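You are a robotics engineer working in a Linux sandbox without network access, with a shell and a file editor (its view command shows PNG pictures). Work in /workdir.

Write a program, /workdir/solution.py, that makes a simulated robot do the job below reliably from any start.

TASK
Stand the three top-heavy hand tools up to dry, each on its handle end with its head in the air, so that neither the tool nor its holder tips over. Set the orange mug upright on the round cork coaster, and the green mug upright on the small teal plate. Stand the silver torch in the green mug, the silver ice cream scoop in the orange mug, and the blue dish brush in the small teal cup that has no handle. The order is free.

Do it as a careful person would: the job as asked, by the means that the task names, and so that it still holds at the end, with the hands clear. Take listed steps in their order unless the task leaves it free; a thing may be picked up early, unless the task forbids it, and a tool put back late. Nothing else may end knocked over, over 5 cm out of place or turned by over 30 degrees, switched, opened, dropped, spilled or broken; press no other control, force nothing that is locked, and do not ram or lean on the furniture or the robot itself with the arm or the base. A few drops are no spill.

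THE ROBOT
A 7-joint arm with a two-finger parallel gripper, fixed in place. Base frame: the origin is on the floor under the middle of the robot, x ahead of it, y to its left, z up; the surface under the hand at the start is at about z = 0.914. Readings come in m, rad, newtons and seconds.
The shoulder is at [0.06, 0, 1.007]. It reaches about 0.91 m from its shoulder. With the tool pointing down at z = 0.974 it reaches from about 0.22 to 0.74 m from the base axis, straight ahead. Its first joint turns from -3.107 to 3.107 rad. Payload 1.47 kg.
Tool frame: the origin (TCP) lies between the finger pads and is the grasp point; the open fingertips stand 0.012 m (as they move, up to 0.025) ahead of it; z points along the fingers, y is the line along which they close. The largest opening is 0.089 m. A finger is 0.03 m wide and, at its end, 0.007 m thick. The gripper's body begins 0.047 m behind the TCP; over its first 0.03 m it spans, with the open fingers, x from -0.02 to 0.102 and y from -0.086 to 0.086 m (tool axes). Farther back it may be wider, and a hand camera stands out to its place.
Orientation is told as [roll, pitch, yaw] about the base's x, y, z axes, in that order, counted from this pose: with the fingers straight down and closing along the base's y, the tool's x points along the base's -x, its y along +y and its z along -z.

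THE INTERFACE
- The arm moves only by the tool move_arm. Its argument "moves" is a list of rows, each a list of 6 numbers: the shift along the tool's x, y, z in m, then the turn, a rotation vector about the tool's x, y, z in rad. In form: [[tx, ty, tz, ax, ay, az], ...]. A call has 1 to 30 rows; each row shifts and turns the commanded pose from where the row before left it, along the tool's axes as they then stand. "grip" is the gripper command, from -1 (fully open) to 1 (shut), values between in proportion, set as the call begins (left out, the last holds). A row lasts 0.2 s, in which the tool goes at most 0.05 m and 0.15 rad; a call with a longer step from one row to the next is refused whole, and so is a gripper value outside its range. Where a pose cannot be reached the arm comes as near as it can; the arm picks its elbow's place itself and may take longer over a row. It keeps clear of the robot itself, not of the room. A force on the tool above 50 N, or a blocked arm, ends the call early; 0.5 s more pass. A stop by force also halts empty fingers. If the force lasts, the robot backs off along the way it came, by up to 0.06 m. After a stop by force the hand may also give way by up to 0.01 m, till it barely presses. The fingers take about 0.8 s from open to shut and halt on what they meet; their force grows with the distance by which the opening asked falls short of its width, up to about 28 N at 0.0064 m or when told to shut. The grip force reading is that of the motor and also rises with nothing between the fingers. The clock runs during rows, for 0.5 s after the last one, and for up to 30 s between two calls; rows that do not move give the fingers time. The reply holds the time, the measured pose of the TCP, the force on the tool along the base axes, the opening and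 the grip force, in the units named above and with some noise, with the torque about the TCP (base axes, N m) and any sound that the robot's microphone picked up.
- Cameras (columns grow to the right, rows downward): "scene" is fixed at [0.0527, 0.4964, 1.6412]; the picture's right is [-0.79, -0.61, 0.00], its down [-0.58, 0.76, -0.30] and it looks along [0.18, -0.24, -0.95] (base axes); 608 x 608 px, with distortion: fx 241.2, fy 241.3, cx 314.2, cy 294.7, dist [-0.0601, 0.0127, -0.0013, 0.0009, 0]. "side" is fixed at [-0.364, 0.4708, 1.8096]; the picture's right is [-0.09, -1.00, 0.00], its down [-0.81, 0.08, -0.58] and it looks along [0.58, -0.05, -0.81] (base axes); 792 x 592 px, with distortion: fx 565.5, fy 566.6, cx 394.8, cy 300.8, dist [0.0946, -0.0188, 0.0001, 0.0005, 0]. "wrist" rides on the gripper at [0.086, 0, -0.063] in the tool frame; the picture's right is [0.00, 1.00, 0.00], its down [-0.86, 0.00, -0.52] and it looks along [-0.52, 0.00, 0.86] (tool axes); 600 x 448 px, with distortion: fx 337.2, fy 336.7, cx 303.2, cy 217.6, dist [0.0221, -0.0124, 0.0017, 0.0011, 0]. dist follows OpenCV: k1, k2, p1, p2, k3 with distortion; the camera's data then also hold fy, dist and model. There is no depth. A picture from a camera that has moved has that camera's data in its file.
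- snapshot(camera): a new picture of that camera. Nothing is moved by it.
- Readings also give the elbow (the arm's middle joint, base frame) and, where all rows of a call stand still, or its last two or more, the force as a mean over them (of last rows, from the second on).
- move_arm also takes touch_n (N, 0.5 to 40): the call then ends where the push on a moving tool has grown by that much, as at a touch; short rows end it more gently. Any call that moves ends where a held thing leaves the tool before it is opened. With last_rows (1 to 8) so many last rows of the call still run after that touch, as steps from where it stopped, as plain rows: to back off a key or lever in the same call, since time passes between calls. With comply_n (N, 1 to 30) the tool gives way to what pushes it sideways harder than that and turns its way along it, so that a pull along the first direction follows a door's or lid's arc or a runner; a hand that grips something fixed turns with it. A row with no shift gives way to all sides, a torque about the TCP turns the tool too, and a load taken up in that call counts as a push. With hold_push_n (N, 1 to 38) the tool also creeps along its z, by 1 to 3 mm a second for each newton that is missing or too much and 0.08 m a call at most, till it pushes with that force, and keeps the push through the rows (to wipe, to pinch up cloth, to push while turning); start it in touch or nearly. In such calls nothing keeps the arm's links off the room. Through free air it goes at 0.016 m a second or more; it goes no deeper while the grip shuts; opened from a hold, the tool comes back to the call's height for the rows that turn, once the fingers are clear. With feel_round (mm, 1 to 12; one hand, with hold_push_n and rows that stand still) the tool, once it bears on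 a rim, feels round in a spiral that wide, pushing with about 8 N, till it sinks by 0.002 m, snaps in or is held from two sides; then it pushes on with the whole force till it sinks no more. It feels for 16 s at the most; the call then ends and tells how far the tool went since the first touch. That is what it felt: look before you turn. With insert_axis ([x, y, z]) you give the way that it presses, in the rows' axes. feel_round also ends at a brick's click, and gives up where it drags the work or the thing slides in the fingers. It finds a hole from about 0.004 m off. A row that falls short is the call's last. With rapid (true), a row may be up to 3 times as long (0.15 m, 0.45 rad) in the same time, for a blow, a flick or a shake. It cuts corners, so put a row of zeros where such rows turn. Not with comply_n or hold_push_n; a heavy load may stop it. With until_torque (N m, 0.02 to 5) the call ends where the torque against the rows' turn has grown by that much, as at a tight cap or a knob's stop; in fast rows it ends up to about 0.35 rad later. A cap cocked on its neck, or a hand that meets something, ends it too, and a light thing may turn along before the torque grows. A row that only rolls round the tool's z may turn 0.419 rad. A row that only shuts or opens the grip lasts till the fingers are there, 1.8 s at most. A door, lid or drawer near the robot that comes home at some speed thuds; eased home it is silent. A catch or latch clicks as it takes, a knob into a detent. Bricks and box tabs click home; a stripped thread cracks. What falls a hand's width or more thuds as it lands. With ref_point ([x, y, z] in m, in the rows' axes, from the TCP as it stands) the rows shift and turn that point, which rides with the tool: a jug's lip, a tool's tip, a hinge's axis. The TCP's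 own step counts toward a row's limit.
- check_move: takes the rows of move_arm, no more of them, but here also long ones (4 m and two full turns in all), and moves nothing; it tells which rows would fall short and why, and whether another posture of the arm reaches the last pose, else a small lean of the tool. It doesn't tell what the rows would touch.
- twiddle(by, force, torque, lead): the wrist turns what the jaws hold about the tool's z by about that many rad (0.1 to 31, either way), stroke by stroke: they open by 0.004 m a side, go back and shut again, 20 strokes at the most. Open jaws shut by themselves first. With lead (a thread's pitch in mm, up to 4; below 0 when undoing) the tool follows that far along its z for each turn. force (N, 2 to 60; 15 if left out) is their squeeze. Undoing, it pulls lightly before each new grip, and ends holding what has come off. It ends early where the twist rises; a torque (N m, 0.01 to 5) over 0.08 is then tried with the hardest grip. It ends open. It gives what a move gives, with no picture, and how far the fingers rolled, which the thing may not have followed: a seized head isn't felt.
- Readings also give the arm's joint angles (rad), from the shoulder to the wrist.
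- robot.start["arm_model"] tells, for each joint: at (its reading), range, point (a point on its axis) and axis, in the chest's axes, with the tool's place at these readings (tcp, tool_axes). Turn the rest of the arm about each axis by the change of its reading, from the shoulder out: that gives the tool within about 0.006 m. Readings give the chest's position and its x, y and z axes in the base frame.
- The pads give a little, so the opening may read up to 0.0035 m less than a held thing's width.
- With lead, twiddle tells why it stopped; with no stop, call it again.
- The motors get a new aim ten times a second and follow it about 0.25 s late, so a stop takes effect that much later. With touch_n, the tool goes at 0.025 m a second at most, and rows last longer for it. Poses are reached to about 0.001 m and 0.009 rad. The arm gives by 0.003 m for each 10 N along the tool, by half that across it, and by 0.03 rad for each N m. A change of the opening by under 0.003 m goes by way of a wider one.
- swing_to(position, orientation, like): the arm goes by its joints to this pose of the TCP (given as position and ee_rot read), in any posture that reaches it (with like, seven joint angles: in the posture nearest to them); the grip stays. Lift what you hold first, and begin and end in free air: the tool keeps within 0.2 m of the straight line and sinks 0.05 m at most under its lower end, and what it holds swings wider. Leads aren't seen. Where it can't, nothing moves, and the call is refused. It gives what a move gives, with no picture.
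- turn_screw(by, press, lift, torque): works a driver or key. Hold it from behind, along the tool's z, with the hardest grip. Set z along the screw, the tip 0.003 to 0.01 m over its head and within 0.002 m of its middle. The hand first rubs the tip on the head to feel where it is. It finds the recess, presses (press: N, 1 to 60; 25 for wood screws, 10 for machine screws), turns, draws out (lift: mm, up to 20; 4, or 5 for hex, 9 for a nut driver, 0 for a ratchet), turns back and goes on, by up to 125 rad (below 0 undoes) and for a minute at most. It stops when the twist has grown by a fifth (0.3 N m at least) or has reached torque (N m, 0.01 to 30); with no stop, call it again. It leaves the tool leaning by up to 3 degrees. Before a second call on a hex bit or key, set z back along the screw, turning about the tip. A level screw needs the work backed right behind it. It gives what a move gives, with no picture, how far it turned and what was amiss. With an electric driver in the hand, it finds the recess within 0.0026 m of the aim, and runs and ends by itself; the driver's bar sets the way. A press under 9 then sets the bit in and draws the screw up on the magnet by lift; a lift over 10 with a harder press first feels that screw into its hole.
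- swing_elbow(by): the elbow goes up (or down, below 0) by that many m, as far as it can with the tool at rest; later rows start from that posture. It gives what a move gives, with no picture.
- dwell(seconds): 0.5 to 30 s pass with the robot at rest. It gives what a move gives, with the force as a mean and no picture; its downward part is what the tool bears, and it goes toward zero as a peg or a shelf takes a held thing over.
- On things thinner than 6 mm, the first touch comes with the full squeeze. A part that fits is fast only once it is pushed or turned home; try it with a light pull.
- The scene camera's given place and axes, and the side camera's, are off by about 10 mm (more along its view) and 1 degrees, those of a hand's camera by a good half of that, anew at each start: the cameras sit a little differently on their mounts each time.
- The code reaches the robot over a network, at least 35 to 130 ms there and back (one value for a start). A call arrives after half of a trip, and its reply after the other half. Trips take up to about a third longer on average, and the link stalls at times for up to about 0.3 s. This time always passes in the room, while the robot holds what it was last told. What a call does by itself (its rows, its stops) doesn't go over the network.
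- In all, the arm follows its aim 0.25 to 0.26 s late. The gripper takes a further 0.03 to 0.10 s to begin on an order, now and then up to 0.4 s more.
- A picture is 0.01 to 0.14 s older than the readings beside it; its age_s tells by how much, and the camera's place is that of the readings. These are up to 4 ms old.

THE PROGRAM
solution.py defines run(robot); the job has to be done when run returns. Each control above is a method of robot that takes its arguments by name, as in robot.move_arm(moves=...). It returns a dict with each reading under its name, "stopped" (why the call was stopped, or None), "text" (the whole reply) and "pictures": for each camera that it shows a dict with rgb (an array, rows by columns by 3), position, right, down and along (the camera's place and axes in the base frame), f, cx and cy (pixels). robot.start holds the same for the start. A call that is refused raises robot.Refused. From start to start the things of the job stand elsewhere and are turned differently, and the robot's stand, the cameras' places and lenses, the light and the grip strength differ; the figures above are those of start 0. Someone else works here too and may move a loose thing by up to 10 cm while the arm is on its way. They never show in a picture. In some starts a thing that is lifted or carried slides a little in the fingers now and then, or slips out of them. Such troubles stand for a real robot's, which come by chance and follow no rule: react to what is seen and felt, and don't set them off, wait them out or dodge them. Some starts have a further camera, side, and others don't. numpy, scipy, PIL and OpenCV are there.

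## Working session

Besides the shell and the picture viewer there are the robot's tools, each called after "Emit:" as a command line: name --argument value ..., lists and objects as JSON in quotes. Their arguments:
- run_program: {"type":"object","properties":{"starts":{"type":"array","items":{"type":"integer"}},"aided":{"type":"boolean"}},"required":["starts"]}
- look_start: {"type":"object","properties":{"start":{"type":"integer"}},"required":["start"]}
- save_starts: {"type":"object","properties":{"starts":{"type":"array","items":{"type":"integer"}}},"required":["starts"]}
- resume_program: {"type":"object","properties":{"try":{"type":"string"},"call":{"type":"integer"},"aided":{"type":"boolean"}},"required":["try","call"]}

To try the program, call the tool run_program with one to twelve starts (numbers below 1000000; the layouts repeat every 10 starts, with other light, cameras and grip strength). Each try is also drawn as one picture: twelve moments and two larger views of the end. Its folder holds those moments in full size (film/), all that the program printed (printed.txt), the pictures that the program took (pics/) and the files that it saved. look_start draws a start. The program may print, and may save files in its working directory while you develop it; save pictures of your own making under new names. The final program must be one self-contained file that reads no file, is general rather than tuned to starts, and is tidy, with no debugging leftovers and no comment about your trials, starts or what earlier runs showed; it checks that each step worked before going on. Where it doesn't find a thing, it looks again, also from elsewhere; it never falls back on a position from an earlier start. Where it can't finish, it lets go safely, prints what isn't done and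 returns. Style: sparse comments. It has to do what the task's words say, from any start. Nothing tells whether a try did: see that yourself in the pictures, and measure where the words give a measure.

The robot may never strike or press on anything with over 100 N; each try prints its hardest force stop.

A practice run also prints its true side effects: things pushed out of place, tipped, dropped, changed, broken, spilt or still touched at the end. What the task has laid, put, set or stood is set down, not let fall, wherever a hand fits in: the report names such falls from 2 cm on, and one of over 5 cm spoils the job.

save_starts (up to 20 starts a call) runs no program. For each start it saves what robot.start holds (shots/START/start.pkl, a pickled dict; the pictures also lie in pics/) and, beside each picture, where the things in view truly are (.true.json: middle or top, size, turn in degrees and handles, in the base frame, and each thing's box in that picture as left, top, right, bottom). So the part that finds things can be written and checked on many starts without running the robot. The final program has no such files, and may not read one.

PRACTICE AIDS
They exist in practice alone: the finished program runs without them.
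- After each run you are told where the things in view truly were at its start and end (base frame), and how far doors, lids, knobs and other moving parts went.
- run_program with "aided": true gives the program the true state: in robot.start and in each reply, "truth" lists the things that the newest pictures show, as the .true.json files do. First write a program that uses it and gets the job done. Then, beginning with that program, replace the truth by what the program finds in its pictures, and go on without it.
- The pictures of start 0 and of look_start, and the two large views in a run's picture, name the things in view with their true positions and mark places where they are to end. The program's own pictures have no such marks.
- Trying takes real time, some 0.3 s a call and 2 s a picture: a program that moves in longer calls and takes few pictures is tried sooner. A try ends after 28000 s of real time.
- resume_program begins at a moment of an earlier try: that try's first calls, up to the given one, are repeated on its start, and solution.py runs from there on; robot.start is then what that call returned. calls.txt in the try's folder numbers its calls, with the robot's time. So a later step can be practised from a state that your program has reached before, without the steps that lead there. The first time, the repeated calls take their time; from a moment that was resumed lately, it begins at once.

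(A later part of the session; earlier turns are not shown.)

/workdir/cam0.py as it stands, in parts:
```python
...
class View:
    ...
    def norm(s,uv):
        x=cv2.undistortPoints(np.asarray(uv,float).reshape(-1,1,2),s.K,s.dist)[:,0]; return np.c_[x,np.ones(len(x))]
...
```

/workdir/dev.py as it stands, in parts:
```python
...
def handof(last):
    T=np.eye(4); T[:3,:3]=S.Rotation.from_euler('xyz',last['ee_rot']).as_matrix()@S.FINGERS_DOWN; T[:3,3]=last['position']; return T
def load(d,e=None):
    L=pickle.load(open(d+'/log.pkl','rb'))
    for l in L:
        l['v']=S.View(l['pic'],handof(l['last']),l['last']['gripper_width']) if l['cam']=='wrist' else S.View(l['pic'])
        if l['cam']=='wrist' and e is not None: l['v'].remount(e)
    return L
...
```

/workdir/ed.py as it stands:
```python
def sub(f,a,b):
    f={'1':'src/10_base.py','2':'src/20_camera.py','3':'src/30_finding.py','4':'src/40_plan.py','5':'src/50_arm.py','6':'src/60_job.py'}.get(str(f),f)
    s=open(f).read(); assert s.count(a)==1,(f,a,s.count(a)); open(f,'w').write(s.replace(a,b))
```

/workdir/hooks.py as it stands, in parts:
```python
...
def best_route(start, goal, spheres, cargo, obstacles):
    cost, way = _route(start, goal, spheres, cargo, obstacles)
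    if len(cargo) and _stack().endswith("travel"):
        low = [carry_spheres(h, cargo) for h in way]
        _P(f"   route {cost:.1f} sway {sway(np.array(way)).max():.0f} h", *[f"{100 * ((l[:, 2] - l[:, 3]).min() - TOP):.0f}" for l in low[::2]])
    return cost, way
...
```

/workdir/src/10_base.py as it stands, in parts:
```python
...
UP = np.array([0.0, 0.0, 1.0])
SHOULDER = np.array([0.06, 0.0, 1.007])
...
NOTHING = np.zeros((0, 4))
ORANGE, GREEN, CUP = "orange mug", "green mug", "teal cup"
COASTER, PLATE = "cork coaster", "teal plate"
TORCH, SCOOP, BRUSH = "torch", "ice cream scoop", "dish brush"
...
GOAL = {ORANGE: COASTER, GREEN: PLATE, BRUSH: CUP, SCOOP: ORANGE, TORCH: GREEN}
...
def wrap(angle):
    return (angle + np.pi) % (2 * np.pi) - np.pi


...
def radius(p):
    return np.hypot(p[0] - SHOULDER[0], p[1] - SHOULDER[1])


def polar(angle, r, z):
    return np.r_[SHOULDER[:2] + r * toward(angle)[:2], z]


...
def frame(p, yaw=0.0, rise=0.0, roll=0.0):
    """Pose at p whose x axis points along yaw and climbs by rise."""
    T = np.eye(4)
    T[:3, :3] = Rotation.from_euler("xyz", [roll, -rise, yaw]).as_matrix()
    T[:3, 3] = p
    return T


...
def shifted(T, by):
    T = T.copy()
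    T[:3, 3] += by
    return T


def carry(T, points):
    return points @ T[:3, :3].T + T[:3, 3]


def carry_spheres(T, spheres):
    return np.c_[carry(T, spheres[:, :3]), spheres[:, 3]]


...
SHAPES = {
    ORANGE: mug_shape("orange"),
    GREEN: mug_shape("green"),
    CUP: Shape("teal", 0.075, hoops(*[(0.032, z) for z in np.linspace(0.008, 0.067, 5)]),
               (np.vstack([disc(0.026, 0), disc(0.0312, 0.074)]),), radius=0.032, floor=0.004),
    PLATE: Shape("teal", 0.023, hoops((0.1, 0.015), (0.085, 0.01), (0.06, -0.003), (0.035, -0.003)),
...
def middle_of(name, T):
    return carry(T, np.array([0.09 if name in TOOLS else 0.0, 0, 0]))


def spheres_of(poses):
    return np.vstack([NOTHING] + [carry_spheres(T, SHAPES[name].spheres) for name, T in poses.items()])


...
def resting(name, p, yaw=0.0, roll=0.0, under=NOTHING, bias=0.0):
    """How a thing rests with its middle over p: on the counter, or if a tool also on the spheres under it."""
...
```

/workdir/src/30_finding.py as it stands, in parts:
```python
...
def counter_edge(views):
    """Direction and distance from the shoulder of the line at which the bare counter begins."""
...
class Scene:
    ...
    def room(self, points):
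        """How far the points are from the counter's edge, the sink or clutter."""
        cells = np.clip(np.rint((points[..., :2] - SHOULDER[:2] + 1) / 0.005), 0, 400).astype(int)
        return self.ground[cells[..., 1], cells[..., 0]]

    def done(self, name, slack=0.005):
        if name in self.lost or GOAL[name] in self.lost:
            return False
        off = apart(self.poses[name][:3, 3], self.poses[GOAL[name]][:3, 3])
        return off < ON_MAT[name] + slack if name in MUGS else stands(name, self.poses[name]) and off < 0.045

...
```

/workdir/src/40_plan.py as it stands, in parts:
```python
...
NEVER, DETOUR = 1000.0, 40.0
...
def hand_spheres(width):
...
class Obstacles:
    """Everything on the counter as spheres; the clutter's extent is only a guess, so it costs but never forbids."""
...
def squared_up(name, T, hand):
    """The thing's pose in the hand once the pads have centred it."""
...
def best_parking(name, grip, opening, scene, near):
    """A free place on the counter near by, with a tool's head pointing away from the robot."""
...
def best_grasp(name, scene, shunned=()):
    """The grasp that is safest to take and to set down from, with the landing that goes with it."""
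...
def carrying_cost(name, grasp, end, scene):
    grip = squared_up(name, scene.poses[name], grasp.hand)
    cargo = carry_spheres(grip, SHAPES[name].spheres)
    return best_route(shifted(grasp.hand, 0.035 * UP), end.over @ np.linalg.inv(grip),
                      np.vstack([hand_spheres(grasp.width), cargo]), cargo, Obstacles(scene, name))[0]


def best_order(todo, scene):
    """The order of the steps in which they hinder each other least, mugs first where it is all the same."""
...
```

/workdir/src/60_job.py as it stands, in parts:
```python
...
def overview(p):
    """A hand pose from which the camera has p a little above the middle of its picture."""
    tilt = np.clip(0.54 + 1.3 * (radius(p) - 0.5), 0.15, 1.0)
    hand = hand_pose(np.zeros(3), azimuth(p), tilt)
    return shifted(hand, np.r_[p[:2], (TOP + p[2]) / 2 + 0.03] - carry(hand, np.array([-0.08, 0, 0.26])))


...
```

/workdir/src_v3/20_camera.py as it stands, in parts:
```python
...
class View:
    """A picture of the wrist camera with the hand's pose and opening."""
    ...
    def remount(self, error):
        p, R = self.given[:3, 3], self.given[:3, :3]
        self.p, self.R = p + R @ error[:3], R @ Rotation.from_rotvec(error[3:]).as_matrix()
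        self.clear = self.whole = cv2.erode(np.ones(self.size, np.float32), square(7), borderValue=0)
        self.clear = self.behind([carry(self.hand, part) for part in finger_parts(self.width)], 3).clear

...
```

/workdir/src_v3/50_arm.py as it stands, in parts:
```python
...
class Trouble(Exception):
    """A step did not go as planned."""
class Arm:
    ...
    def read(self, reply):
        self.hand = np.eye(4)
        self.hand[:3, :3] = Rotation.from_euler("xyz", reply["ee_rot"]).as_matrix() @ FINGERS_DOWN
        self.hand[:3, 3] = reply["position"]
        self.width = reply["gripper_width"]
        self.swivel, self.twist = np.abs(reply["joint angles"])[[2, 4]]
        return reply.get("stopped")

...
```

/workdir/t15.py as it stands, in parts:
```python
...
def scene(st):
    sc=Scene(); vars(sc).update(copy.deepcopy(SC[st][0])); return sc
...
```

Emit:
run_program --starts '[110,111,112,113,114,115,116,117,118,119]'

```text
start 110: the program ran to its end; ended at 361 s after 157 calls; force stops 0; side effects: none; picture: runs/024_start110/film.png
truly, at the start (base frame, m): mug middle [0.502, 0.313, 0.962], turned -113.0 degrees; cork coaster middle [0.286, 0.632, 0.917], turned -132.0 degrees; mug middle [0.563, 0.617, 0.962], turned 105.0 degrees; side plate middle [0.014, 0.713, 0.926], turned -44.0 degrees; torch middle [0.168, 0.451, 0.936], turned -45.0 degrees; mug top [0.568, 0.599, 0.92], turned 105.0 degrees; dish brush middle [0.363, 0.201, 0.928], turned -123.0 degrees; brush cup top [0.68, 0.29, 0.918], turned -20.0 degrees; ice cream scoop middle [0.083, 0.569, 0.927], turned -140.0 degrees; mug top [0.51, 0.33, 0.92], turned -113.0 degrees; brush cup middle [0.68, 0.29, 0.952], turned -20.0 degrees
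truly, at the end (base frame, m): mug middle [0.288, 0.613, 0.968], turned -80.0 degrees; cork coaster middle [0.286, 0.631, 0.917], turned -132.0 degrees; mug middle [-0.005, 0.721, 0.967], turned 149.0 degrees; side plate middle [0.014, 0.713, 0.926], turned -44.0 degrees; torch middle [0.008, 0.728, 1.009], turned 93.0 degrees; mug top [0.011, 0.712, 0.925], turned 149.0 degrees; dish brush middle [0.701, 0.298, 0.997], turned 23.0 degrees; brush cup top [0.68, 0.29, 0.918], turned -20.0 degrees; ice cream scoop middle [0.291, 0.655, 1.007], turned 69.0 degrees; mug top [0.285, 0.631, 0.927], turned -80.0 degrees; brush cup middle [0.68, 0.29, 0.952], turned -20.0 degrees; hand soap pump middle [0.9, 0.424, 1.092], slid to -0.0 (shut 0.0, open 0.013); hand soap bottle middle [0.901, 0.428, 0.992], turned -20.0 degrees
truly, parts that move: hand soap pump slides from 0 (shut) to 13 (open) mm: -0 at the start, -0 to -0 on the way, -0 at the end; pod drawer slides from 0 (shut) to 220 (open) mm: 0 at the start, 0 to 0 on the way, 0 at the end; milk frother on button slides from 0 (shut) to 2 (open) mm: -0 at the start, -0 to -0 on the way, -0 at the end; frother whisk turns from 0 (shut) to 360 (open) degrees: -0 at the start, -0 to -0 on the way, -0 at the end; left tip-out tray turns from 0 (shut) to 40 (open) degrees: -0 at the start, -0 to -0 on the way, -0 at the end; faucet spout turns from -35 (shut) to 75 (open) degrees: 0 at the start, 0 to 0 on the way, 0 at the end; coffee maker lid turns from 0 (shut) to 62 (open) degrees: -0 at the start, -0 to -0 on the way, -0 at the end; coffee maker brew button slides from 0 (shut) to 2 (open) mm: -0 at the start, -0 to -0 on the way, -0 at the end
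Trouble: the torch slipped out

start 111: the program ran to its end; ended at 333 s after 139 calls; force stops 0; side effects: none; picture: runs/024_start111/film.png
truly, at the start (base frame, m): mug middle [0.317, 0.397, 0.962], turned 154.0 degrees; cork coaster middle [0.296, 0.581, 0.917], turned 144.0 degrees; mug middle [0.581, 0.467, 0.962], turned 60.0 degrees; side plate middle [0.092, 0.714, 0.926], turned -45.0 degrees; torch middle [0.12, 0.446, 0.936], turned -45.0 degrees; mug top [0.572, 0.451, 0.92], turned 60.0 degrees; dish brush middle [0.47, 0.423, 0.928], turned 139.0 degrees; brush cup top [0.675, 0.295, 0.918], turned -154.0 degrees; ice cream scoop middle [0.097, 0.532, 0.927], turned -45.0 degrees
truly, at the end (base frame, m): mug middle [0.278, 0.582, 0.968], turned 166.0 degrees; cork coaster middle [0.296, 0.581, 0.917], turned 144.0 degrees; mug middle [0.085, 0.734, 0.967], turned 104.0 degrees; side plate middle [0.092, 0.714, 0.926], turned -45.0 degrees; torch middle [0.092, 0.731, 1.009], turned 87.0 degrees; mug top [0.09, 0.716, 0.925], turned 104.0 degrees; dish brush middle [0.696, 0.305, 0.996], turned 28.0 degrees; brush cup top [0.675, 0.295, 0.918], turned -154.0 degrees; ice cream scoop middle [0.307, 0.599, 1.007], turned 67.0 degrees; mug top [0.296, 0.577, 0.927], turned 166.0 degrees; brush cup middle [0.675, 0.295, 0.952], turned -154.0 degrees; hand soap pump middle [0.852, 0.419, 1.092], slid to -0.0 (shut 0.0, open 0.013); hand soap bottle middle [0.853, 0.422, 0.992], turned -20.0 degrees
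truly, parts that move: hand soap pump slides from 0 (shut) to 13 (open) mm: -0 at the start, -0 to -0 on the way, -0 at the end; milk frother on button slides from 0 (shut) to 2 (open) mm: -0 at the start, -0 to -0 on the way, -0 at the end; frother whisk turns from 0 (shut) to 360 (open) degrees: -0 at the start, -0 to -0 on the way, -0 at the end; clean or dirty sign turns from 0 (shut) to 180 (open) degrees: 0 at the start, 0 to 0 on the way, 0 at the end; faucet spout turns from -35 (shut) to 75 (open) degrees: 0 at the start, 0 to 0 on the way, 0 at the end; cup size dial turns from 0 (shut) to 120 (open) degrees: 0 at the start, 0 to 0 on the way, 0 at the end; coffee maker brew button slides from 0 (shut) to 2 (open) mm: -0 at the start, -0 to -0 on the way, -0 at the end

start 112: the program ran to its end; ended at 343 s after 148 calls; force stops 0; side effects: none; picture: runs/024_start112/film.png
truly, at the start (base frame, m): mug middle [0.545, 0.073, 0.962], turned -52.0 degrees; cork coaster middle [0.525, 0.224, 0.917], turned -95.0 degrees; mug middle [0.716, 0.093, 0.962], turned 0.0 degrees; side plate middle [0.458, 0.566, 0.926], turned 149.0 degrees; torch middle [0.363, 0.2, 0.936], turned -90.0 degrees; mug top [0.697, 0.093, 0.92], turned 0.0 degrees; dish brush middle [0.387, -0.133, 0.928], turned 77.0 degrees; brush cup top [0.658, -0.264, 0.918], turned 63.0 degrees; ice cream scoop middle [0.451, 0.331, 0.927], turned -175.0 degrees; mug top [0.533, 0.088, 0.92], turned -52.0 degrees; brush cup middle [0.658, -0.264, 0.952], turned 63.0 degrees
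truly, at the end (base frame, m): mug middle [0.538, 0.212, 0.968], turned -37.0 degrees; cork coaster middle [0.525, 0.224, 0.917], turned -94.0 degrees; mug middle [0.471, 0.577, 0.967], turned 42.0 degrees; side plate middle [0.458, 0.566, 0.926], turned 149.0 degrees; torch middle [0.463, 0.575, 1.007], turned 54.0 degrees; mug top [0.457, 0.564, 0.925], turned 42.0 degrees; dish brush middle [0.676, -0.276, 0.997], turned -23.0 degrees; brush cup top [0.658, -0.264, 0.918], turned 63.0 degrees; ice cream scoop middle [0.544, 0.236, 1.007], turned 26.0 degrees; mug top [0.523, 0.223, 0.927], turned -37.0 degrees; brush cup middle [0.658, -0.264, 0.952], turned 63.0 degrees; hand soap pump middle [0.861, -0.337, 1.092], slid to -0.0 (shut 0.0, open 0.013); hand soap bottle middle [0.865, -0.335, 0.992], turned -65.0 degrees
truly, parts that move: hand soap pump slides from 0 (shut) to 13 (open) mm: -0 at the start, -0 to -0 on the way, -0 at the end; clean or dirty sign turns from 0 (shut) to 180 (open) degrees: 0 at the start, 0 to 0 on the way, 0 at the end; coffee maker brew button slides from 0 (shut) to 2 (open) mm: -0 at the start, -0 to -0 on the way, -0 at the end; pod drawer slides from 0 (shut) to 220 (open) mm: 0 at the start, 0 to 0 on the way, 0 at the end; cup size dial turns from 0 (shut) to 120 (open) degrees: 0 at the start, 0 to 0 on the way, 0 at the end; coffee maker power button slides from 0 (shut) to 2 (open) mm: -0 at the start, -0 to -0 on the way, -0 at the end; left tip-out tray turns from 0 (shut) to 40 (open) degrees: -0 at the start, -0 to -0 on the way, -0 at the end; faucet spout turns from -35 (shut) to 75 (open) degrees: 0 at the start, 0 to 0 on the way, 0 at the end
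Trouble: it found no way there; nothing moved

start 113: the program ran to its end; ended at 321 s after 139 calls; force stops 0; side effects: none; picture: runs/024_start113/film.png
truly, at the start (base frame, m): mug middle [0.338, 0.383, 0.962], turned -134.0 degrees; cork coaster middle [0.305, 0.533, 0.917], turned -39.0 degrees; mug middle [0.587, 0.587, 0.962], turned -171.0 degrees; side plate middle [0.148, 0.658, 0.926], turned -45.0 degrees; torch middle [0.235, 0.252, 0.936], turned -41.0 degrees; mug top [0.605, 0.59, 0.92], turned -171.0 degrees; dish brush middle [0.515, 0.1, 0.928], turned 159.0 degrees; brush cup top [0.61, 0.216, 0.918], turned -24.0 degrees; ice cream scoop middle [0.154, 0.475, 0.927], turned -45.0 degrees
truly, at the end (base frame, m): mug middle [0.294, 0.513, 0.968], turned -116.0 degrees; cork coaster middle [0.305, 0.533, 0.917], turned -39.0 degrees; mug middle [0.133, 0.643, 0.967], turned -134.0 degrees; side plate middle [0.148, 0.658, 0.926], turned -45.0 degrees; torch middle [0.149, 0.672, 1.009], turned 82.0 degrees; mug top [0.146, 0.656, 0.925], turned -134.0 degrees; dish brush middle [0.632, 0.22, 0.996], turned 15.0 degrees; brush cup top [0.61, 0.216, 0.918], turned -24.0 degrees; ice cream scoop middle [0.313, 0.551, 1.008], turned 73.0 degrees; mug top [0.302, 0.529, 0.927], turned -116.0 degrees; brush cup middle [0.61, 0.216, 0.952], turned -24.0 degrees; hand soap pump middle [0.908, 0.363, 1.092], slid to -0.0 (shut 0.0, open 0.013)
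truly, parts that move: hand soap pump slides from 0 (shut) to 13 (open) mm: -0 at the start, -0 to -0 on the way, -0 at the end; clean or dirty sign turns from 0 (shut) to 180 (open) degrees: 0 at the start, 0 to 0 on the way, 0 at the end; milk frother on button slides from 0 (shut) to 2 (open) mm: -0 at the start, -0 to -0 on the way, -0 at the end

start 114: the program ran to its end; ended at 347 s after 149 calls; force stops 0; side effects: none; picture: runs/024_start114/film.png
truly, at the start (base frame, m): mug middle [0.395, 0.41, 0.962], turned 179.0 degrees; cork coaster middle [0.316, 0.551, 0.917], turned 112.0 degrees; mug middle [0.493, 0.587, 0.962], turned -178.0 degrees; side plate middle [0.061, 0.737, 0.926], turned -32.0 degrees; torch middle [0.085, 0.397, 0.936], turned 163.0 degrees; dish brush middle [0.223, 0.242, 0.928], turned 120.0 degrees; brush cup top [0.563, 0.393, 0.918], turned -48.0 degrees; ice cream scoop middle [0.139, 0.49, 0.927], turned -45.0 degrees; mug top [0.413, 0.41, 0.92], turned 179.0 degrees; brush cup middle [0.563, 0.393, 0.952], turned -48.0 degrees
truly, at the end (base frame, m): mug middle [0.297, 0.542, 0.968], turned -157.0 degrees; cork coaster middle [0.316, 0.551, 0.917], turned 112.0 degrees; mug middle [0.044, 0.728, 0.967], turned -145.0 degrees; side plate middle [0.061, 0.737, 0.926], turned -32.0 degrees; torch middle [0.059, 0.751, 1.007], turned 86.0 degrees; mug top [0.059, 0.738, 0.925], turned -145.0 degrees; dish brush middle [0.585, 0.402, 0.996], turned 30.0 degrees; brush cup top [0.564, 0.393, 0.918], turned -48.0 degrees; ice cream scoop middle [0.322, 0.573, 1.007], turned 67.0 degrees; mug top [0.314, 0.55, 0.927], turned -157.0 degrees; brush cup middle [0.564, 0.393, 0.952],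 turned -48.0 degrees; hand soap pump middle [0.894, 0.377, 1.092], slid to -0.0 (shut 0.0, open 0.013)
truly, parts that move: hand soap pump slides from 0 (shut) to 13 (open) mm: -0 at the start, -0 to -0 on the way, -0 at the end; milk frother on button slides from 0 (shut) to 2 (open) mm: -0 at the start, -0 to -0 on the way, -0 at the end; frother whisk turns from 0 (shut) to 360 (open) degrees: -0 at the start, -0 to -0 on the way, -0 at the end; pod drawer slides from 0 (shut) to 220 (open) mm: 0 at the start, 0 to 0 on the way, 0 at the end; clean or dirty sign turns from 0 (shut) to 180 (open) degrees: 0 at the start, 0 to 0 on the way, 0 at the end

start 115: the program ran to its end; ended at 383 s after 169 calls; force stops 0; side effects: none; picture: runs/024_start115/film.png
truly, at the start (base frame, m): mug middle [0.356, 0.446, 0.962], turned 112.0 degrees; cork coaster middle [0.399, 0.668, 0.917], turned -39.0 degrees; mug middle [0.52, 0.39, 0.962], turned -46.0 degrees; side plate middle [0.126, 0.706, 0.926], turned -45.0 degrees; torch middle [0.155, 0.438, 0.936], turned -45.0 degrees; mug top [0.508, 0.403, 0.92], turned -46.0 degrees; dish brush middle [0.439, 0.235, 0.928], turned 44.0 degrees; brush cup top [0.577, 0.229, 0.918], turned -26.0 degrees; ice cream scoop middle [0.132, 0.524, 0.927], turned -45.0 degrees; mug top [0.363, 0.429, 0.92], turned 112.0 degrees; brush cup middle [0.577, 0.229, 0.952], turned -26.0 degrees
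truly, at the end (base frame, m): mug middle [0.388, 0.682, 0.968], turned 120.0 degrees; cork coaster middle [0.398, 0.668, 0.917], turned -39.0 degrees; mug middle [0.146, 0.706, 0.967], turned -2.0 degrees; side plate middle [0.126, 0.706, 0.926], turned -45.0 degrees; torch middle [0.129, 0.722, 1.009], turned 87.0 degrees; mug top [0.127, 0.706, 0.925], turned -2.0 degrees; dish brush middle [0.6, 0.233, 0.996], turned 18.0 degrees; brush cup top [0.577, 0.229, 0.918], turned -26.0 degrees; ice cream scoop middle [0.407, 0.688, 1.007], turned 66.0 degrees; mug top [0.397, 0.666, 0.927], turned 120.0 degrees; brush cup middle [0.577, 0.229, 0.952], turned -26.0 degrees
truly, parts that move: hand soap pump slides from 0 (shut) to 13 (open) mm: -0 at the start, -0 to -0 on the way, -0 at the end; frother whisk turns from 0 (shut) to 360 (open) degrees: -0 at the start, -0 to -0 on the way, -0 at the end; pod drawer slides from 0 (shut) to 220 (open) mm: 0 at the start, 0 to 0 on the way, 0 at the end; dishwasher door turns from 0 (shut) to 88 (open) degrees: 0 at the start, 0 to 0 on the way, 0 at the end; milk frother on button slides from 0 (shut) to 2 (open) mm: -0 at the start, -0 to -0 on the way, -0 at the end
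Trouble: the dish brush slipped out
Trouble: the dish brush slipped out

start 116: the program ran to its end; ended at 317 s after 141 calls; force stops 0; side effects: none; picture: runs/024_start116/film.png
truly, at the start (base frame, m): mug middle [0.39, 0.371, 0.962], turned 100.0 degrees; cork coaster middle [0.347, 0.575, 0.917], turned -134.0 degrees; mug middle [0.608, 0.474, 0.962], turned 158.0 degrees; side plate middle [0.106, 0.699, 0.926], turned -45.0 degrees; torch middle [0.126, 0.367, 0.936], turned 124.0 degrees; mug top [0.625, 0.467, 0.92], turned 158.0 degrees; dish brush middle [0.472, 0.195, 0.928], turned -71.0 degrees; brush cup top [0.505, 0.545, 0.918], turned -46.0 degrees; ice cream scoop middle [0.112, 0.517, 0.927], turned -45.0 degrees
truly, at the end (base frame, m): mug middle [0.34, 0.593, 0.968], turned 116.0 degrees; cork coaster middle [0.347, 0.575, 0.917], turned -134.0 degrees; mug middle [0.089, 0.693, 0.967], turned -157.0 degrees; side plate middle [0.106, 0.699, 0.926], turned -45.0 degrees; torch middle [0.106, 0.717, 1.009], turned 85.0 degrees; mug top [0.106, 0.7, 0.925], turned -157.0 degrees; dish brush middle [0.52, 0.562, 0.997], turned 52.0 degrees; brush cup top [0.506, 0.546, 0.918], turned -46.0 degrees; ice cream scoop middle [0.356, 0.599, 1.007], turned 66.0 degrees; mug top [0.348, 0.576, 0.927], turned 116.0 degrees; brush cup middle [0.506, 0.546, 0.952], turned -46.0 degrees; stacking cup middle [0.5, 0.749, 1.202], turned -97.0 degrees; stacking cup middle [0.501, 0.748, 1.14], turned -94.0 degrees; stacking cup middle [0.5, 0.749, 1.079], turned -97.0 degrees; stacking cup middle [0.499, 0.749, 1.018], turned -101.0 degrees; cup rack middle [0.502, 0.764, 1.078], turned -95.0 degrees
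truly, parts that move: hand soap pump slides from 0 (shut) to 13 (open) mm: -0 at the start, -0 to -0 on the way, -0 at the end; milk frother on button slides from 0 (shut) to 2 (open) mm: -0 at the start, -0 to -0 on the way, -0 at the end; frother whisk turns from 0 (shut) to 360 (open) degrees: -0 at the start, -0 to -0 on the way, -0 at the end; cup size dial turns from 0 (shut) to 120 (open) degrees: 0 at the start, 0 to 0 on the way, 0 at the end; coffee maker brew button slides from 0 (shut) to 2 (open) mm: -0 at the start, -0 to -0 on the way, -0 at the end; pod drawer slides from 0 (shut) to 220 (open) mm: 0 at the start, 0 to 0 on the way, 0 at the end

start 117: the program ran to its end; ended at 331 s after 154 calls; force stops 0; side effects: none; picture: runs/024_start117/film.png
truly, at the start (base frame, m): mug middle [0.34, 0.43, 0.962], turned -31.0 degrees; cork coaster middle [0.255, 0.552, 0.917], turned 19.0 degrees; mug middle [0.612, 0.42, 0.962], turned 173.0 degrees; side plate middle [0.069, 0.677, 0.926], turned 25.0 degrees; torch middle [0.112, 0.397, 0.936], turned 43.0 degrees; mug top [0.631, 0.417, 0.92], turned 173.0 degrees; dish brush middle [0.35, 0.213, 0.928], turned 58.0 degrees; brush cup top [0.523, 0.244, 0.918], turned -41.0 degrees; ice cream scoop middle [-0.007, 0.488, 0.927], turned -46.0 degrees; brush cup middle [0.523, 0.244, 0.952], turned -41.0 degrees
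truly, at the end (base frame, m): mug middle [0.273, 0.553, 0.968], turned -8.0 degrees; cork coaster middle [0.254, 0.551, 0.917], turned 19.0 degrees; mug middle [0.068, 0.65, 0.967], turned -135.0 degrees; side plate middle [0.069, 0.677, 0.926], turned 25.0 degrees; torch middle [0.08, 0.68, 1.009], turned 86.0 degrees; mug top [0.081, 0.663, 0.925], turned -135.0 degrees; dish brush middle [0.542, 0.256, 0.996], turned 30.0 degrees; brush cup top [0.522, 0.244, 0.918], turned -41.0 degrees; ice cream scoop middle [0.264, 0.579, 1.007], turned 71.0 degrees; mug top [0.254, 0.556, 0.927], turned -8.0 degrees; brush cup middle [0.522, 0.244, 0.952], turned -41.0 degrees
truly, parts that move: hand soap pump slides from 0 (shut) to 13 (open) mm: -0 at the start, -0 to -0 on the way, -0 at the end; milk frother on button slides from 0 (shut) to 2 (open) mm: -0 at the start, -0 to -0 on the way, -0 at the end
Trouble: the green mug slipped out

start 118: the program ran to its end; ended at 341 s after 146 calls; force stops 0; side effects: none; picture: runs/024_start118/film.png
truly, at the start (base frame, m): mug middle [0.466, 0.395, 0.962], turned -57.0 degrees; cork coaster middle [0.409, 0.547, 0.917], turned 167.0 degrees; mug middle [0.662, 0.496, 0.962], turned -56.0 degrees; side plate middle [-0.006, 0.655, 0.926], turned 130.0 degrees; torch middle [0.153, 0.376, 0.936], turned -21.0 degrees; mug top [0.652, 0.512, 0.92], turned -56.0 degrees; dish brush middle [0.482, 0.117, 0.928], turned -4.0 degrees; brush cup top [0.356, 0.34, 0.918], turned 98.0 degrees; ice cream scoop middle [0.141, 0.568, 0.927], turned 34.0 degrees; mug top [0.456, 0.411, 0.92], turned -57.0 degrees; brush cup middle [0.356, 0.34, 0.952], turned 98.0 degrees; dishwasher power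 button middle [0.321, 0.12, 0.842], slid to -0.0 (shut 0.0, open 0.002); dishwasher start button middle [0.356, 0.085, 0.842], slid to -0.0 (shut 0.0, open 0.002)
truly, at the end (base frame, m): mug middle [0.42, 0.532, 0.968], turned -47.0 degrees; cork coaster middle [0.409, 0.547, 0.917], turned 167.0 degrees; mug middle [0.013, 0.654, 0.967], turned -3.0 degrees; side plate middle [-0.006, 0.655, 0.926], turned 130.0 degrees; torch middle [-0.009, 0.669, 1.009], turned 95.0 degrees; mug top [-0.006, 0.655, 0.925], turned -3.0 degrees; dish brush middle [0.368, 0.358, 0.997], turned 50.0 degrees; brush cup top [0.356, 0.34, 0.918], turned 98.0 degrees; ice cream scoop middle [0.429, 0.556, 1.007], turned 23.0 degrees; mug top [0.407, 0.546, 0.927], turned -47.0 degrees; brush cup middle [0.356, 0.34, 0.952], turned 98.0 degrees
truly, parts that move: dishwasher power button slides from 0 (shut) to 2 (open) mm: -0 at the start, -0 to -0 on the way, -0 at the end; dishwasher start button slides from 0 (shut) to 2 (open) mm: -0 at the start, -0 to -0 on the way, -0 at the end; milk frother on button slides from 0 (shut) to 2 (open) mm: -0 at the start, -0 to -0 on the way, -0 at the end; clean or dirty sign turns from 0 (shut) to 180 (open) degrees: 0 at the start, 0 to 0 on the way, 0 at the end; pod drawer slides from 0 (shut) to 220 (open) mm: 0 at the start, 0 to 0 on the way, 0 at the end; coffee maker brew button slides from 0 (shut) to 2 (open) mm: -0 at the start, -0 to -0 on the way, -0 at the end; cup size dial turns from 0 (shut) to 120 (open) degrees: 0 at the start, 0 to 0 on the way, 0 at the end; coffee maker power button slides from 0 (shut) to 2 (open) mm: -0 at the start, -0 to -0 on the way, -0 at the end
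Trouble: the fingers missed the dish brush

start 119: the program ran to its end; ended at 353 s after 153 calls; force stops 0; side effects: none; picture: runs/024_start119/film.png
truly, at the start (base frame, m): mug middle [0.557, 0.101, 0.962], turned 74.0 degrees; cork coaster middle [0.684, 0.048, 0.917], turned 106.0 degrees; mug middle [0.85, -0.046, 0.962], turned -6.0 degrees; side plate middle [0.474, 0.548, 0.926], turned -82.0 degrees; torch middle [0.4, 0.236, 0.936], turned -90.0 degrees; mug top [0.831, -0.044, 0.92], turned -6.0 degrees; dish brush middle [0.411, -0.078, 0.928], turned -169.0 degrees; brush cup top [0.586, -0.264, 0.918], turned -134.0 degrees; ice cream scoop middle [0.445, 0.312, 0.927], turned -90.0 degrees; mug top [0.552, 0.083, 0.92], turned 74.0 degrees; brush cup middle [0.586, -0.264, 0.952], turned -134.0 degrees
truly, at the end (base frame, m): mug middle [0.69, 0.065, 0.968], turned 67.0 degrees; cork coaster middle [0.684, 0.048, 0.917], turned 106.0 degrees; mug middle [0.487, 0.561, 0.967], turned 48.0 degrees; side plate middle [0.474, 0.548, 0.926], turned -82.0 degrees; torch middle [0.483, 0.56, 1.009], turned 52.0 degrees; mug top [0.475, 0.547, 0.925], turned 48.0 degrees; dish brush middle [0.606, -0.275, 0.996], turned -28.0 degrees; brush cup top [0.586, -0.264, 0.918], turned -134.0 degrees; ice cream scoop middle [0.707, 0.05, 1.007], turned 5.0 degrees; mug top [0.683, 0.048, 0.927], turned 67.0 degrees; brush cup middle [0.586, -0.264, 0.952], turned -134.0 degrees; hand soap pump middle [0.898, -0.301, 1.092], slid to -0.0 (shut 0.0, open 0.013)
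truly, parts that move: coffee maker brew button slides from 0 (shut) to 2 (open) mm: -0 at the start, -0 to -0 on the way, -0 at the end; cup size dial turns from 0 (shut) to 120 (open) degrees: 0 at the start, 0 to 0 on the way, 0 at the end; milk frother on button slides from 0 (shut) to 2 (open) mm: -0 at the start, -0 to -0 on the way, -0 at the end; hand soap pump slides from 0 (shut) to 13 (open) mm: -0 at the start, -0 to -0 on the way, -0 at the end; clean or dirty sign turns from 0 (shut) to 180 (open) degrees: 0 at the start, 0 to 0 on the way, 0 at the end; pod drawer slides from 0 (shut) to 220 (open) mm: 0 at the start, 0 to 0 on the way, 0 at the end; coffee maker power button slides from 0 (shut) to 2 (open) mm: -0 at the start, -0 to -0 on the way, -0 at the end; left tip-out tray turns from 0 (shut) to 40 (open) degrees: -0 at the start, -0 to -0 on the way, -0 at the end
```

```bash
cd /workdir; f() { cut -c1-230 | sed 's/cpu[0-9.]* move_//'; }; grep -B6 -A4 -m1 "recover" runs/024_start112/log.txt | f; grep -n "refus" runs/024_start112/calls.txt; for d in 024_start118 019_start108; do grep -B9 -A9 "fingers missed" runs/$d/log.txt | grep -v route| f | sed 's/ el .* J \[[^]]*\]//'; echo; done
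```

```text
2 pic 0 recover
3 4.0 cpu0.1 swing survey 0 {} [0.3746, -0.1299, 1.2303] w 0.089 F [1.3, 0.8, -0.1] el 1.2445 J [-0.4, -0.8, -0.0, 2.2, -0.0, 1.2, 0.0]
4 5.5  survey 1 {'grip': 1.0} [0.3745, -0.13, 1.2303] w 0.0 F [0.1, -0.5, -0.1] el 1.2445 J [-0.4, -0.8, -0.0, 2.2, -0.0, 1.2, 0.0]
5 7.7  survey>visit>travel 8 {} [0.3359, -0.2302, 1.2283] w 0.0 F [0.0, -0.1, 0.0] el 1.2685 J [-0.3, -0.7, -0.3, 2.0, -0.0, 1.4, -0.4]
6 pic 1 survey>visit
59 pic 21 transfer>find>seek
   spot dish brush 1.00 [0.485 0.116 0.921] [-4.  0.  0.]
60 150.9  transfer>pick>approach>hover 1 {'grip': -0.14} [0.4441, 0.1055, 1.2156] w 0.0499 F [-1.3, 0.1, 0.4]
61 153.6  transfer>pick>approach>hover>travel 10 {} [0.5322, 0.112, 1.0546] w 0.0499 F [0.8, -0.2, -0.2]
62 pic 22 transfer>pick>approach
   spot dish brush 0.95 [0.484 0.115 0.921] [-4.  0.  0.]
63 159.2  transfer>pick 5 {'touch_n': 4} [0.5323, 0.111, 0.9451] w 0.0499 F [-0.1, 0.8, 0.0]
64 160.7  transfer>pick 1 {'grip': 1.0} [0.5323, 0.1109, 0.9453] w 0.0001 F [0.1, -0.8, 0.0]
65 162.4  transfer>pick 1 {'grip': -0.14} [0.5323, 0.1109, 0.9453] w 0.0502 F [0.2, -0.2, 0.3]
TROUBLE the fingers missed the dish brush transfer>pick
66 164.6  recover 8 {} [0.5314, 0.1123, 1.074] w 0.0502 F [-0.1, 0.8, -0.3]
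67 pic 23 recover
68 170.1  transfer>find>seek>travel 11 {} [0.4424, 0.1043, 1.2167] w 0.0502 F [-0.3, -0.2, -0.5]
69 pic 24 transfer>find>seek
   spot dish brush 0.91 [0.407 0.158 0.921] [1. 0. 0.]
70 174.7  transfer>pick>approach>hover>travel 11 {} [0.4531, 0.1595, 1.0549] w 0.0502 F [-0.2, 0.0, -0.4]
71 pic 25 transfer>pick>approach
   spot dish brush 0.94 [0.406 0.158 0.921] [1. 0. 0.]
72 181.2  transfer>pick 5 {'touch_n': 4} [0.4541, 0.159, 0.9451] w 0.0502 F [0.1, 0.1, -0.5]

96 pic 32 transfer>find>seek
   spot dish brush 1.00 [0.485 0.116 0.921] [-4.  0.  0.]
97 204.7  transfer>pick>approach>hover 1 {'grip': -0.14} [0.4399, 0.103, 1.2151] w 0.0507 F [-0.6, 0.6, -0.3]
98 207.3  transfer>pick>approach>hover>travel 10 {} [0.5322, 0.1134, 1.0561] w 0.0507 F [-0.1, 0.5, -0.4]
99 pic 33 transfer>pick>approach
   spot dish brush 0.97 [0.485 0.116 0.921] [-4.  0.  0.]
100 212.8  transfer>pick 5 {'touch_n': 4} [0.5326, 0.1126, 0.9442] w 0.0507 F [0.7, -0.5, -0.1]
101 214.2  transfer>pick 1 {'grip': 1.0} [0.5326, 0.1126, 0.9443] w 0.0 F [1.0, -0.7, 0.2]
102 215.5  transfer>pick 1 {'grip': -0.14} [0.5325, 0.1126, 0.9443] w 0.0502 F [0.5, 0.2, 0.6]
TROUBLE the fingers missed the dish brush transfer>pick
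103 217.7  recover 8 {} [0.533, 0.1127, 1.0743] w 0.0502 F [0.0, 0.3, -0.6]
104 pic 34 recover
105 221.5  transfer>find>seek>travel 11 {} [0.441, 0.1042, 1.2166] w 0.0502 F [0.4, -0.2, 0.1]
106 pic 35 transfer>find>seek
   spot dish brush 0.99 [0.537 0.163 0.921] [4. 0. 0.]
107 225.6  transfer>pick>approach>hover>travel 10 {} [0.5859, 0.1669, 1.055] w 0.0502 F [0.2, -0.4, -0.7]
108 pic 36 transfer>pick>approach
   spot dish brush 0.95 [0.537 0.162 0.921] [3. 0. 0.]
109 231.2  transfer>pick 5 {'touch_n': 4} [0.5832, 0.1655, 0.9458] w 0.0502 F [-0.6, 0.6, 0.3]
```

```bash
cd /workdir; python - <<'E'
from ed import sub
sub(5,'''        self.read(self.robot.swing_to(position=polar(angle, 0.34, 1.23).tolist(),
                                      orientation=[0, 0.6, float(wrap(angle - np.pi))],
                                      like=[float(angle), -0.5, 0, 2, 0, 1.2, 0]))
''','''        for (r, z), aside in itertools.product(((0.34, 1.23), (0.4, 1.3)), (0, 0.3, -0.3)):
            with contextlib.suppress(self.robot.Refused):
                self.read(self.robot.swing_to(position=polar(angle + aside, r, z).tolist(),
                                              orientation=[0, 0.6, float(wrap(angle + aside - np.pi))],
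                                              like=[float(angle + aside), -0.5, 0, 2, 0, 1.2, 0]))
                return
        raise Trouble("the arm finds no way into its working posture")
''')
sub(1,'import copy\n','import contextlib\nimport copy\n')
E
cat t15.py; python - <<'E'
from ana import *
for d in sorted(glob.glob('runs/024*')):
    L=pickle.load(open(d+'/log.pkl','rb')); P=L[7]['poses']; sc=pickle.load(open(d+'/scene.pkl','rb'))
    vs=[View(l['pic'],handof(l['last']),l['last']['gripper_width']) for l in L[:7]]
    for v in vs: v.remount(L[-1]['mount'])
    a,e=counter_edge(vs); R=frame(SHOULDER,a)
    print(d[-3:],'%.2f %.2f'%(a,e),*[n[:4]+'(%.0f,%.0f)'%tuple(100*(carry(np.linalg.inv(R),middle_of(n,P[n]))[:2]-[e,0])) for n in SHAPES if n in P])
E
```

```text
# offline planner dry run
from ana import *
SC={**pickle.load(open('SC0.pkl','rb')),**pickle.load(open('SC1.pkl','rb'))}
def scene(st):
    sc=Scene(); vars(sc).update(copy.deepcopy(SC[st][0])); return sc
COL=dict(orange=(255,128,0),green=(0,160,0),teal=(0,160,160),cork=(160,120,60),metal=(120,120,120),brush=(80,170,255))
def px(p): return (int((1-(p[1]-SHOULDER[1]))*300),int((1-(p[0]-SHOULDER[0]))*300))
def drawscene(sc):
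    g=cv2.resize(np.where(sc.ground>0,255,200).astype(np.uint8).T[::-1,::-1],(600,600)); im=np.dstack([g]*3).copy()
    for c in sc.clutter: cv2.circle(im,px(c),3,(150,150,150),-1)
    for n,T in sc.poses.items():
        for c in carry_spheres(T,SHAPES[n].spheres): cv2.circle(im,px(c),int(c[3]*300),COL[SHAPES[n].colour],-1)
    cv2.circle(im,px(SHOULDER),5,(255,0,0),-1); return im
if __name__=='__main__':
  ims=[]
  for st in range(1,11):
    sc=scene(st); im=drawscene(sc); t=time.time(); order=best_order(list(GOAL),sc); print(st,f'order {time.time()-t:.1f}s',end=' ')
    for n in order:
        t=time.time(); g,end=best_grasp(n,sc); c=cylindrical(g.hand); grip=squared_up(n,sc.poses[n],g.hand); H=end.over@np.linalg.inv(grip); t1=time.time()
        cargo=carry_spheres(grip,SHAPES[n].spheres)
        cost,way=best_route(shifted(g.hand,0.035*UP),H,np.vstack([hand_spheres(g.width),cargo]),cargo,Obstacles(sc,n))
        low=[carry_spheres(h,cargo) for h in way]
        print(f'\n    {n[:5]} {g.cost-end.cost:.1f}+{end.cost:.1f} d{c[3]:.1f} t{c[4]:.2f} o{g.opening*1000:.0f} T{cylindrical(H)[3]:.1f} route {cost:.1f} st {sway(np.array(way)).max():.1f} n{len(way)} t {t1-t:.1f} {time.time()-t1:.1f} h',' '.join(f'{100*((l[:,2]-l[:,3]).min()-TOP):.0f}' for l in low[::2]),end='')
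        cv2.polylines(im,[np.array([px(l[:,:3].mean(0)) for l in low])],False,tuple(int(0.7*x) for x in COL[SHAPES[n].colour]),1)
        sc.poses[n]=end.rest
    print(); ims.append(im[20:380,40:520] )
  mont(ims,'v/a.png',cols=4,w=480)
110 0.80 0.25 oran(30,-9) gree(53,5) teal(39,-24) teal(23,53) cork(36,28) torc(15,23) ice (18,38) dish(10,-8)
111 0.80 0.25 oran(22,8) gree(43,-5) teal(39,-23) teal(28,47) cork(33,24) torc(11,26) ice (16,35) dish(34,1)
112 0.00 0.24
113 0.80 0.25 oran(24,7) gree(55,2) teal(29,-25) teal(28,39) cork(30,20) torc(5,5) ice (16,27) dish(14,-25)
114 0.80 0.25 oran(29,3) gree(49,9) teal(38,-9) teal(28,51) cork(32,20) torc(5,26) ice (16,29) dish(4,6)
115 0.78 0.30 oran(22,9) gree(30,-3) teal(23,-20) teal(24,46) cork(41,24) torc(7,24) ice (12,33) dish(14,-10)
116 0.78 0.25
117 0.80 0.25
118 0.78 0.25 oran(32,2) gree(53,-5) teal(20,4) teal(16,51) cork(38,15) torc(8,20) ice (20,35) dish(13,-22)
119 0.00 0.24 oran(26,8) gree(54,-4) teal(29,-27) teal(18,55) cork(39,5) torc(11,23) ice (15,32) dish(11,-8)
```

```bash
cd /workdir; cat > t31.py <<'E'
# planner dry run on shuffled layouts
from t15 import *
RANGE={PLATE:(14,31,37,58),COASTER:(27,44,2,31),ORANGE:(19,35,-12,12),GREEN:(28,58,-8,12),CUP:(17,42,-30,6),TORCH:(4,18,3,29),SCOOP:(9,23,24,41),BRUSH:(4,35,-28,8)}
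def shuffled(seed):
    rng=np.random.default_rng(seed); st=int(rng.integers(1,11)); sc=scene(st); a,e=(0.0,0.24) if st in (2,9) else (0.79,0.3 if st==5 else 0.25)
    sc.poses={}; sc.lost=set()
    for n,(x0,x1,y0,y1) in RANGE.items():
        for _ in range(500):
            p=carry(frame(SHOULDER,a),np.array([e+rng.uniform(x0,x1)/100,rng.uniform(y0,y1)/100,0]))
            T=resting(n,p,a-np.pi/2 if n in (TORCH,SCOOP) and rng.random()<0.4 else rng.uniform(-np.pi,np.pi))
            s=carry_spheres(T,SHAPES[n].spheres); o=spheres_of(sc.poses)
            gap=(np.linalg.norm(s[:,None,:2]-o[:,:2],axis=2)-s[:,3:]-o[:,3]).min(initial=1)
            if gap>0.015 and (sc.room(s)-s[:,3]).min()>-0.005 and radius(p)<0.8: break
        sc.poses[n]=T
    return sc
def play(sc):
    out=[]; bad=False
    for k in range(12):
        todo=[n for n in GOAL if not sc.done(n)]
        if not todo: return bad,out
        n=best_order(todo,sc)[0]; g,end=best_grasp(n,sc)
        if g.cost>=NEVER: return True,out+[f'NOGRASP {n}']
        grip=squared_up(n,sc.poses[n],g.hand); tag=''
        c0=best_route(overview(middle_of(n,sc.poses[n])),shifted(g.hand,g.hover*UP),hand_spheres(g.opening),NOTHING,Obstacles(sc))[0]
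        if g.cost>DETOUR-5 or end.cost>=NEVER:
            end=best_parking(n,grip,g.opening,sc,middle_of(n,sc.poses[n])); tag='PARK'
        c=carrying_cost(n,g,end,sc)
        if max(c,c0,end.cost)>=NEVER: bad=True; tag+='NOWAY'
        out.append(f'{n[:2]}{g.cost:.0f}/{c0:.0f}/{c:.0f}{tag}'); sc.poses[n]=end.rest
    return True,out+['LOOP']
if __name__=='__main__':
    for seed in range(*map(int,sys.argv[1:])):
        bad,out=play(shuffled(seed)); print(seed,'BAD' if bad else 'ok',*out,flush=True)
E
export OMP_NUM_THREADS=1 OPENBLAS_NUM_THREADS=1; (timeout 570 python t31.py 0 200 2 > f0.txt 2>&1 &  timeout 570 python t31.py 1 200 2 > f1.txt 2>&1; wait); cat f0.txt f1.txt | wc -l; cat f0.txt f1.txt | grep "BAD\|PARK\|Err" | cut -c1-200
```

```text
88
16 ok gr0/1/9 or0/1/5 di0/2/13 to46/1/5PARK ic38/1/13PARK to2/1/13 ic1/1/11
40 ok gr0/1/10 to2/1/16 or0/1/4 di39/1/1PARK di0/1/8 ic2/1/12
51 ok or0/1/4 ic39/1/7PARK gr0/1/11 di0/1/9 ic1/1/10 to2/1/15
```

```bash
cd /workdir; grep -B5 -A10 "slipped out" runs/024_start117/log.txt | cut -c1-330 | sed 's/ el .* J \[[^]]*\]//; s/cpu[0-9.]* move_//'
```

```text
45 112.5  transfer>pick 1 {'grip': 1.0} [0.112, 0.6855, 1.0079] w 0.0118 F [-1.0, 0.5, 0.0]
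46 113.8  transfer>pick 4 {} [0.1115, 0.6863, 1.0415] w 0.0114 F [-0.1, 0.6, -3.4]
47 pic 17 transfer>pick
   route 3.7 sway 0 h 4 4 6 4
48 116.4  transfer>deliver>seek>travel 8 {} [0.0451, 0.6143, 1.0431] w 0.0 F [-0.4, -0.2, 0.1] STOP stopped in row 8: the held thing left the tool; the commanded pose is now the measured one
TROUBLE the green mug slipped out transfer>deliver>seek>travel>check_hold
49 117.6  recover 3 {} [0.0451, 0.6142, 1.0741] w 0.0 F [0.2, 0.0, 0.2]
50 pic 18 recover
51 120.1  find>seek>travel 9 {} [0.0194, 0.512, 1.195] w 0.0 F [0.3, -0.3, 0.1]
52 pic 19 find>seek
   spot green mug 0.82 [0.082 0.664 0.919] [-135.   -0.    0.]
53 128.9  transfer>find>seek>travel 10 {} [0.1108, 0.3685, 1.2255] w 0.0 F [0.3, -0.2, -0.3]
54 pic 20 transfer>find>seek
   spot torch 1.00 [0.117 0.402 0.936] [43.  0.  0.]
55 131.4  transfer>pick>approach>hover 1 {'grip': -0.48} [0.1108, 0.3687, 1.2254] w 0.0665 F [-0.8, -0.4, -0.4]
56 134.0  transfer>pick>approach>hover>travel 10 {} [0.1567, 0.4378, 1.054] w 0.0665 F [-0.9, 0.0, 1.0]
```

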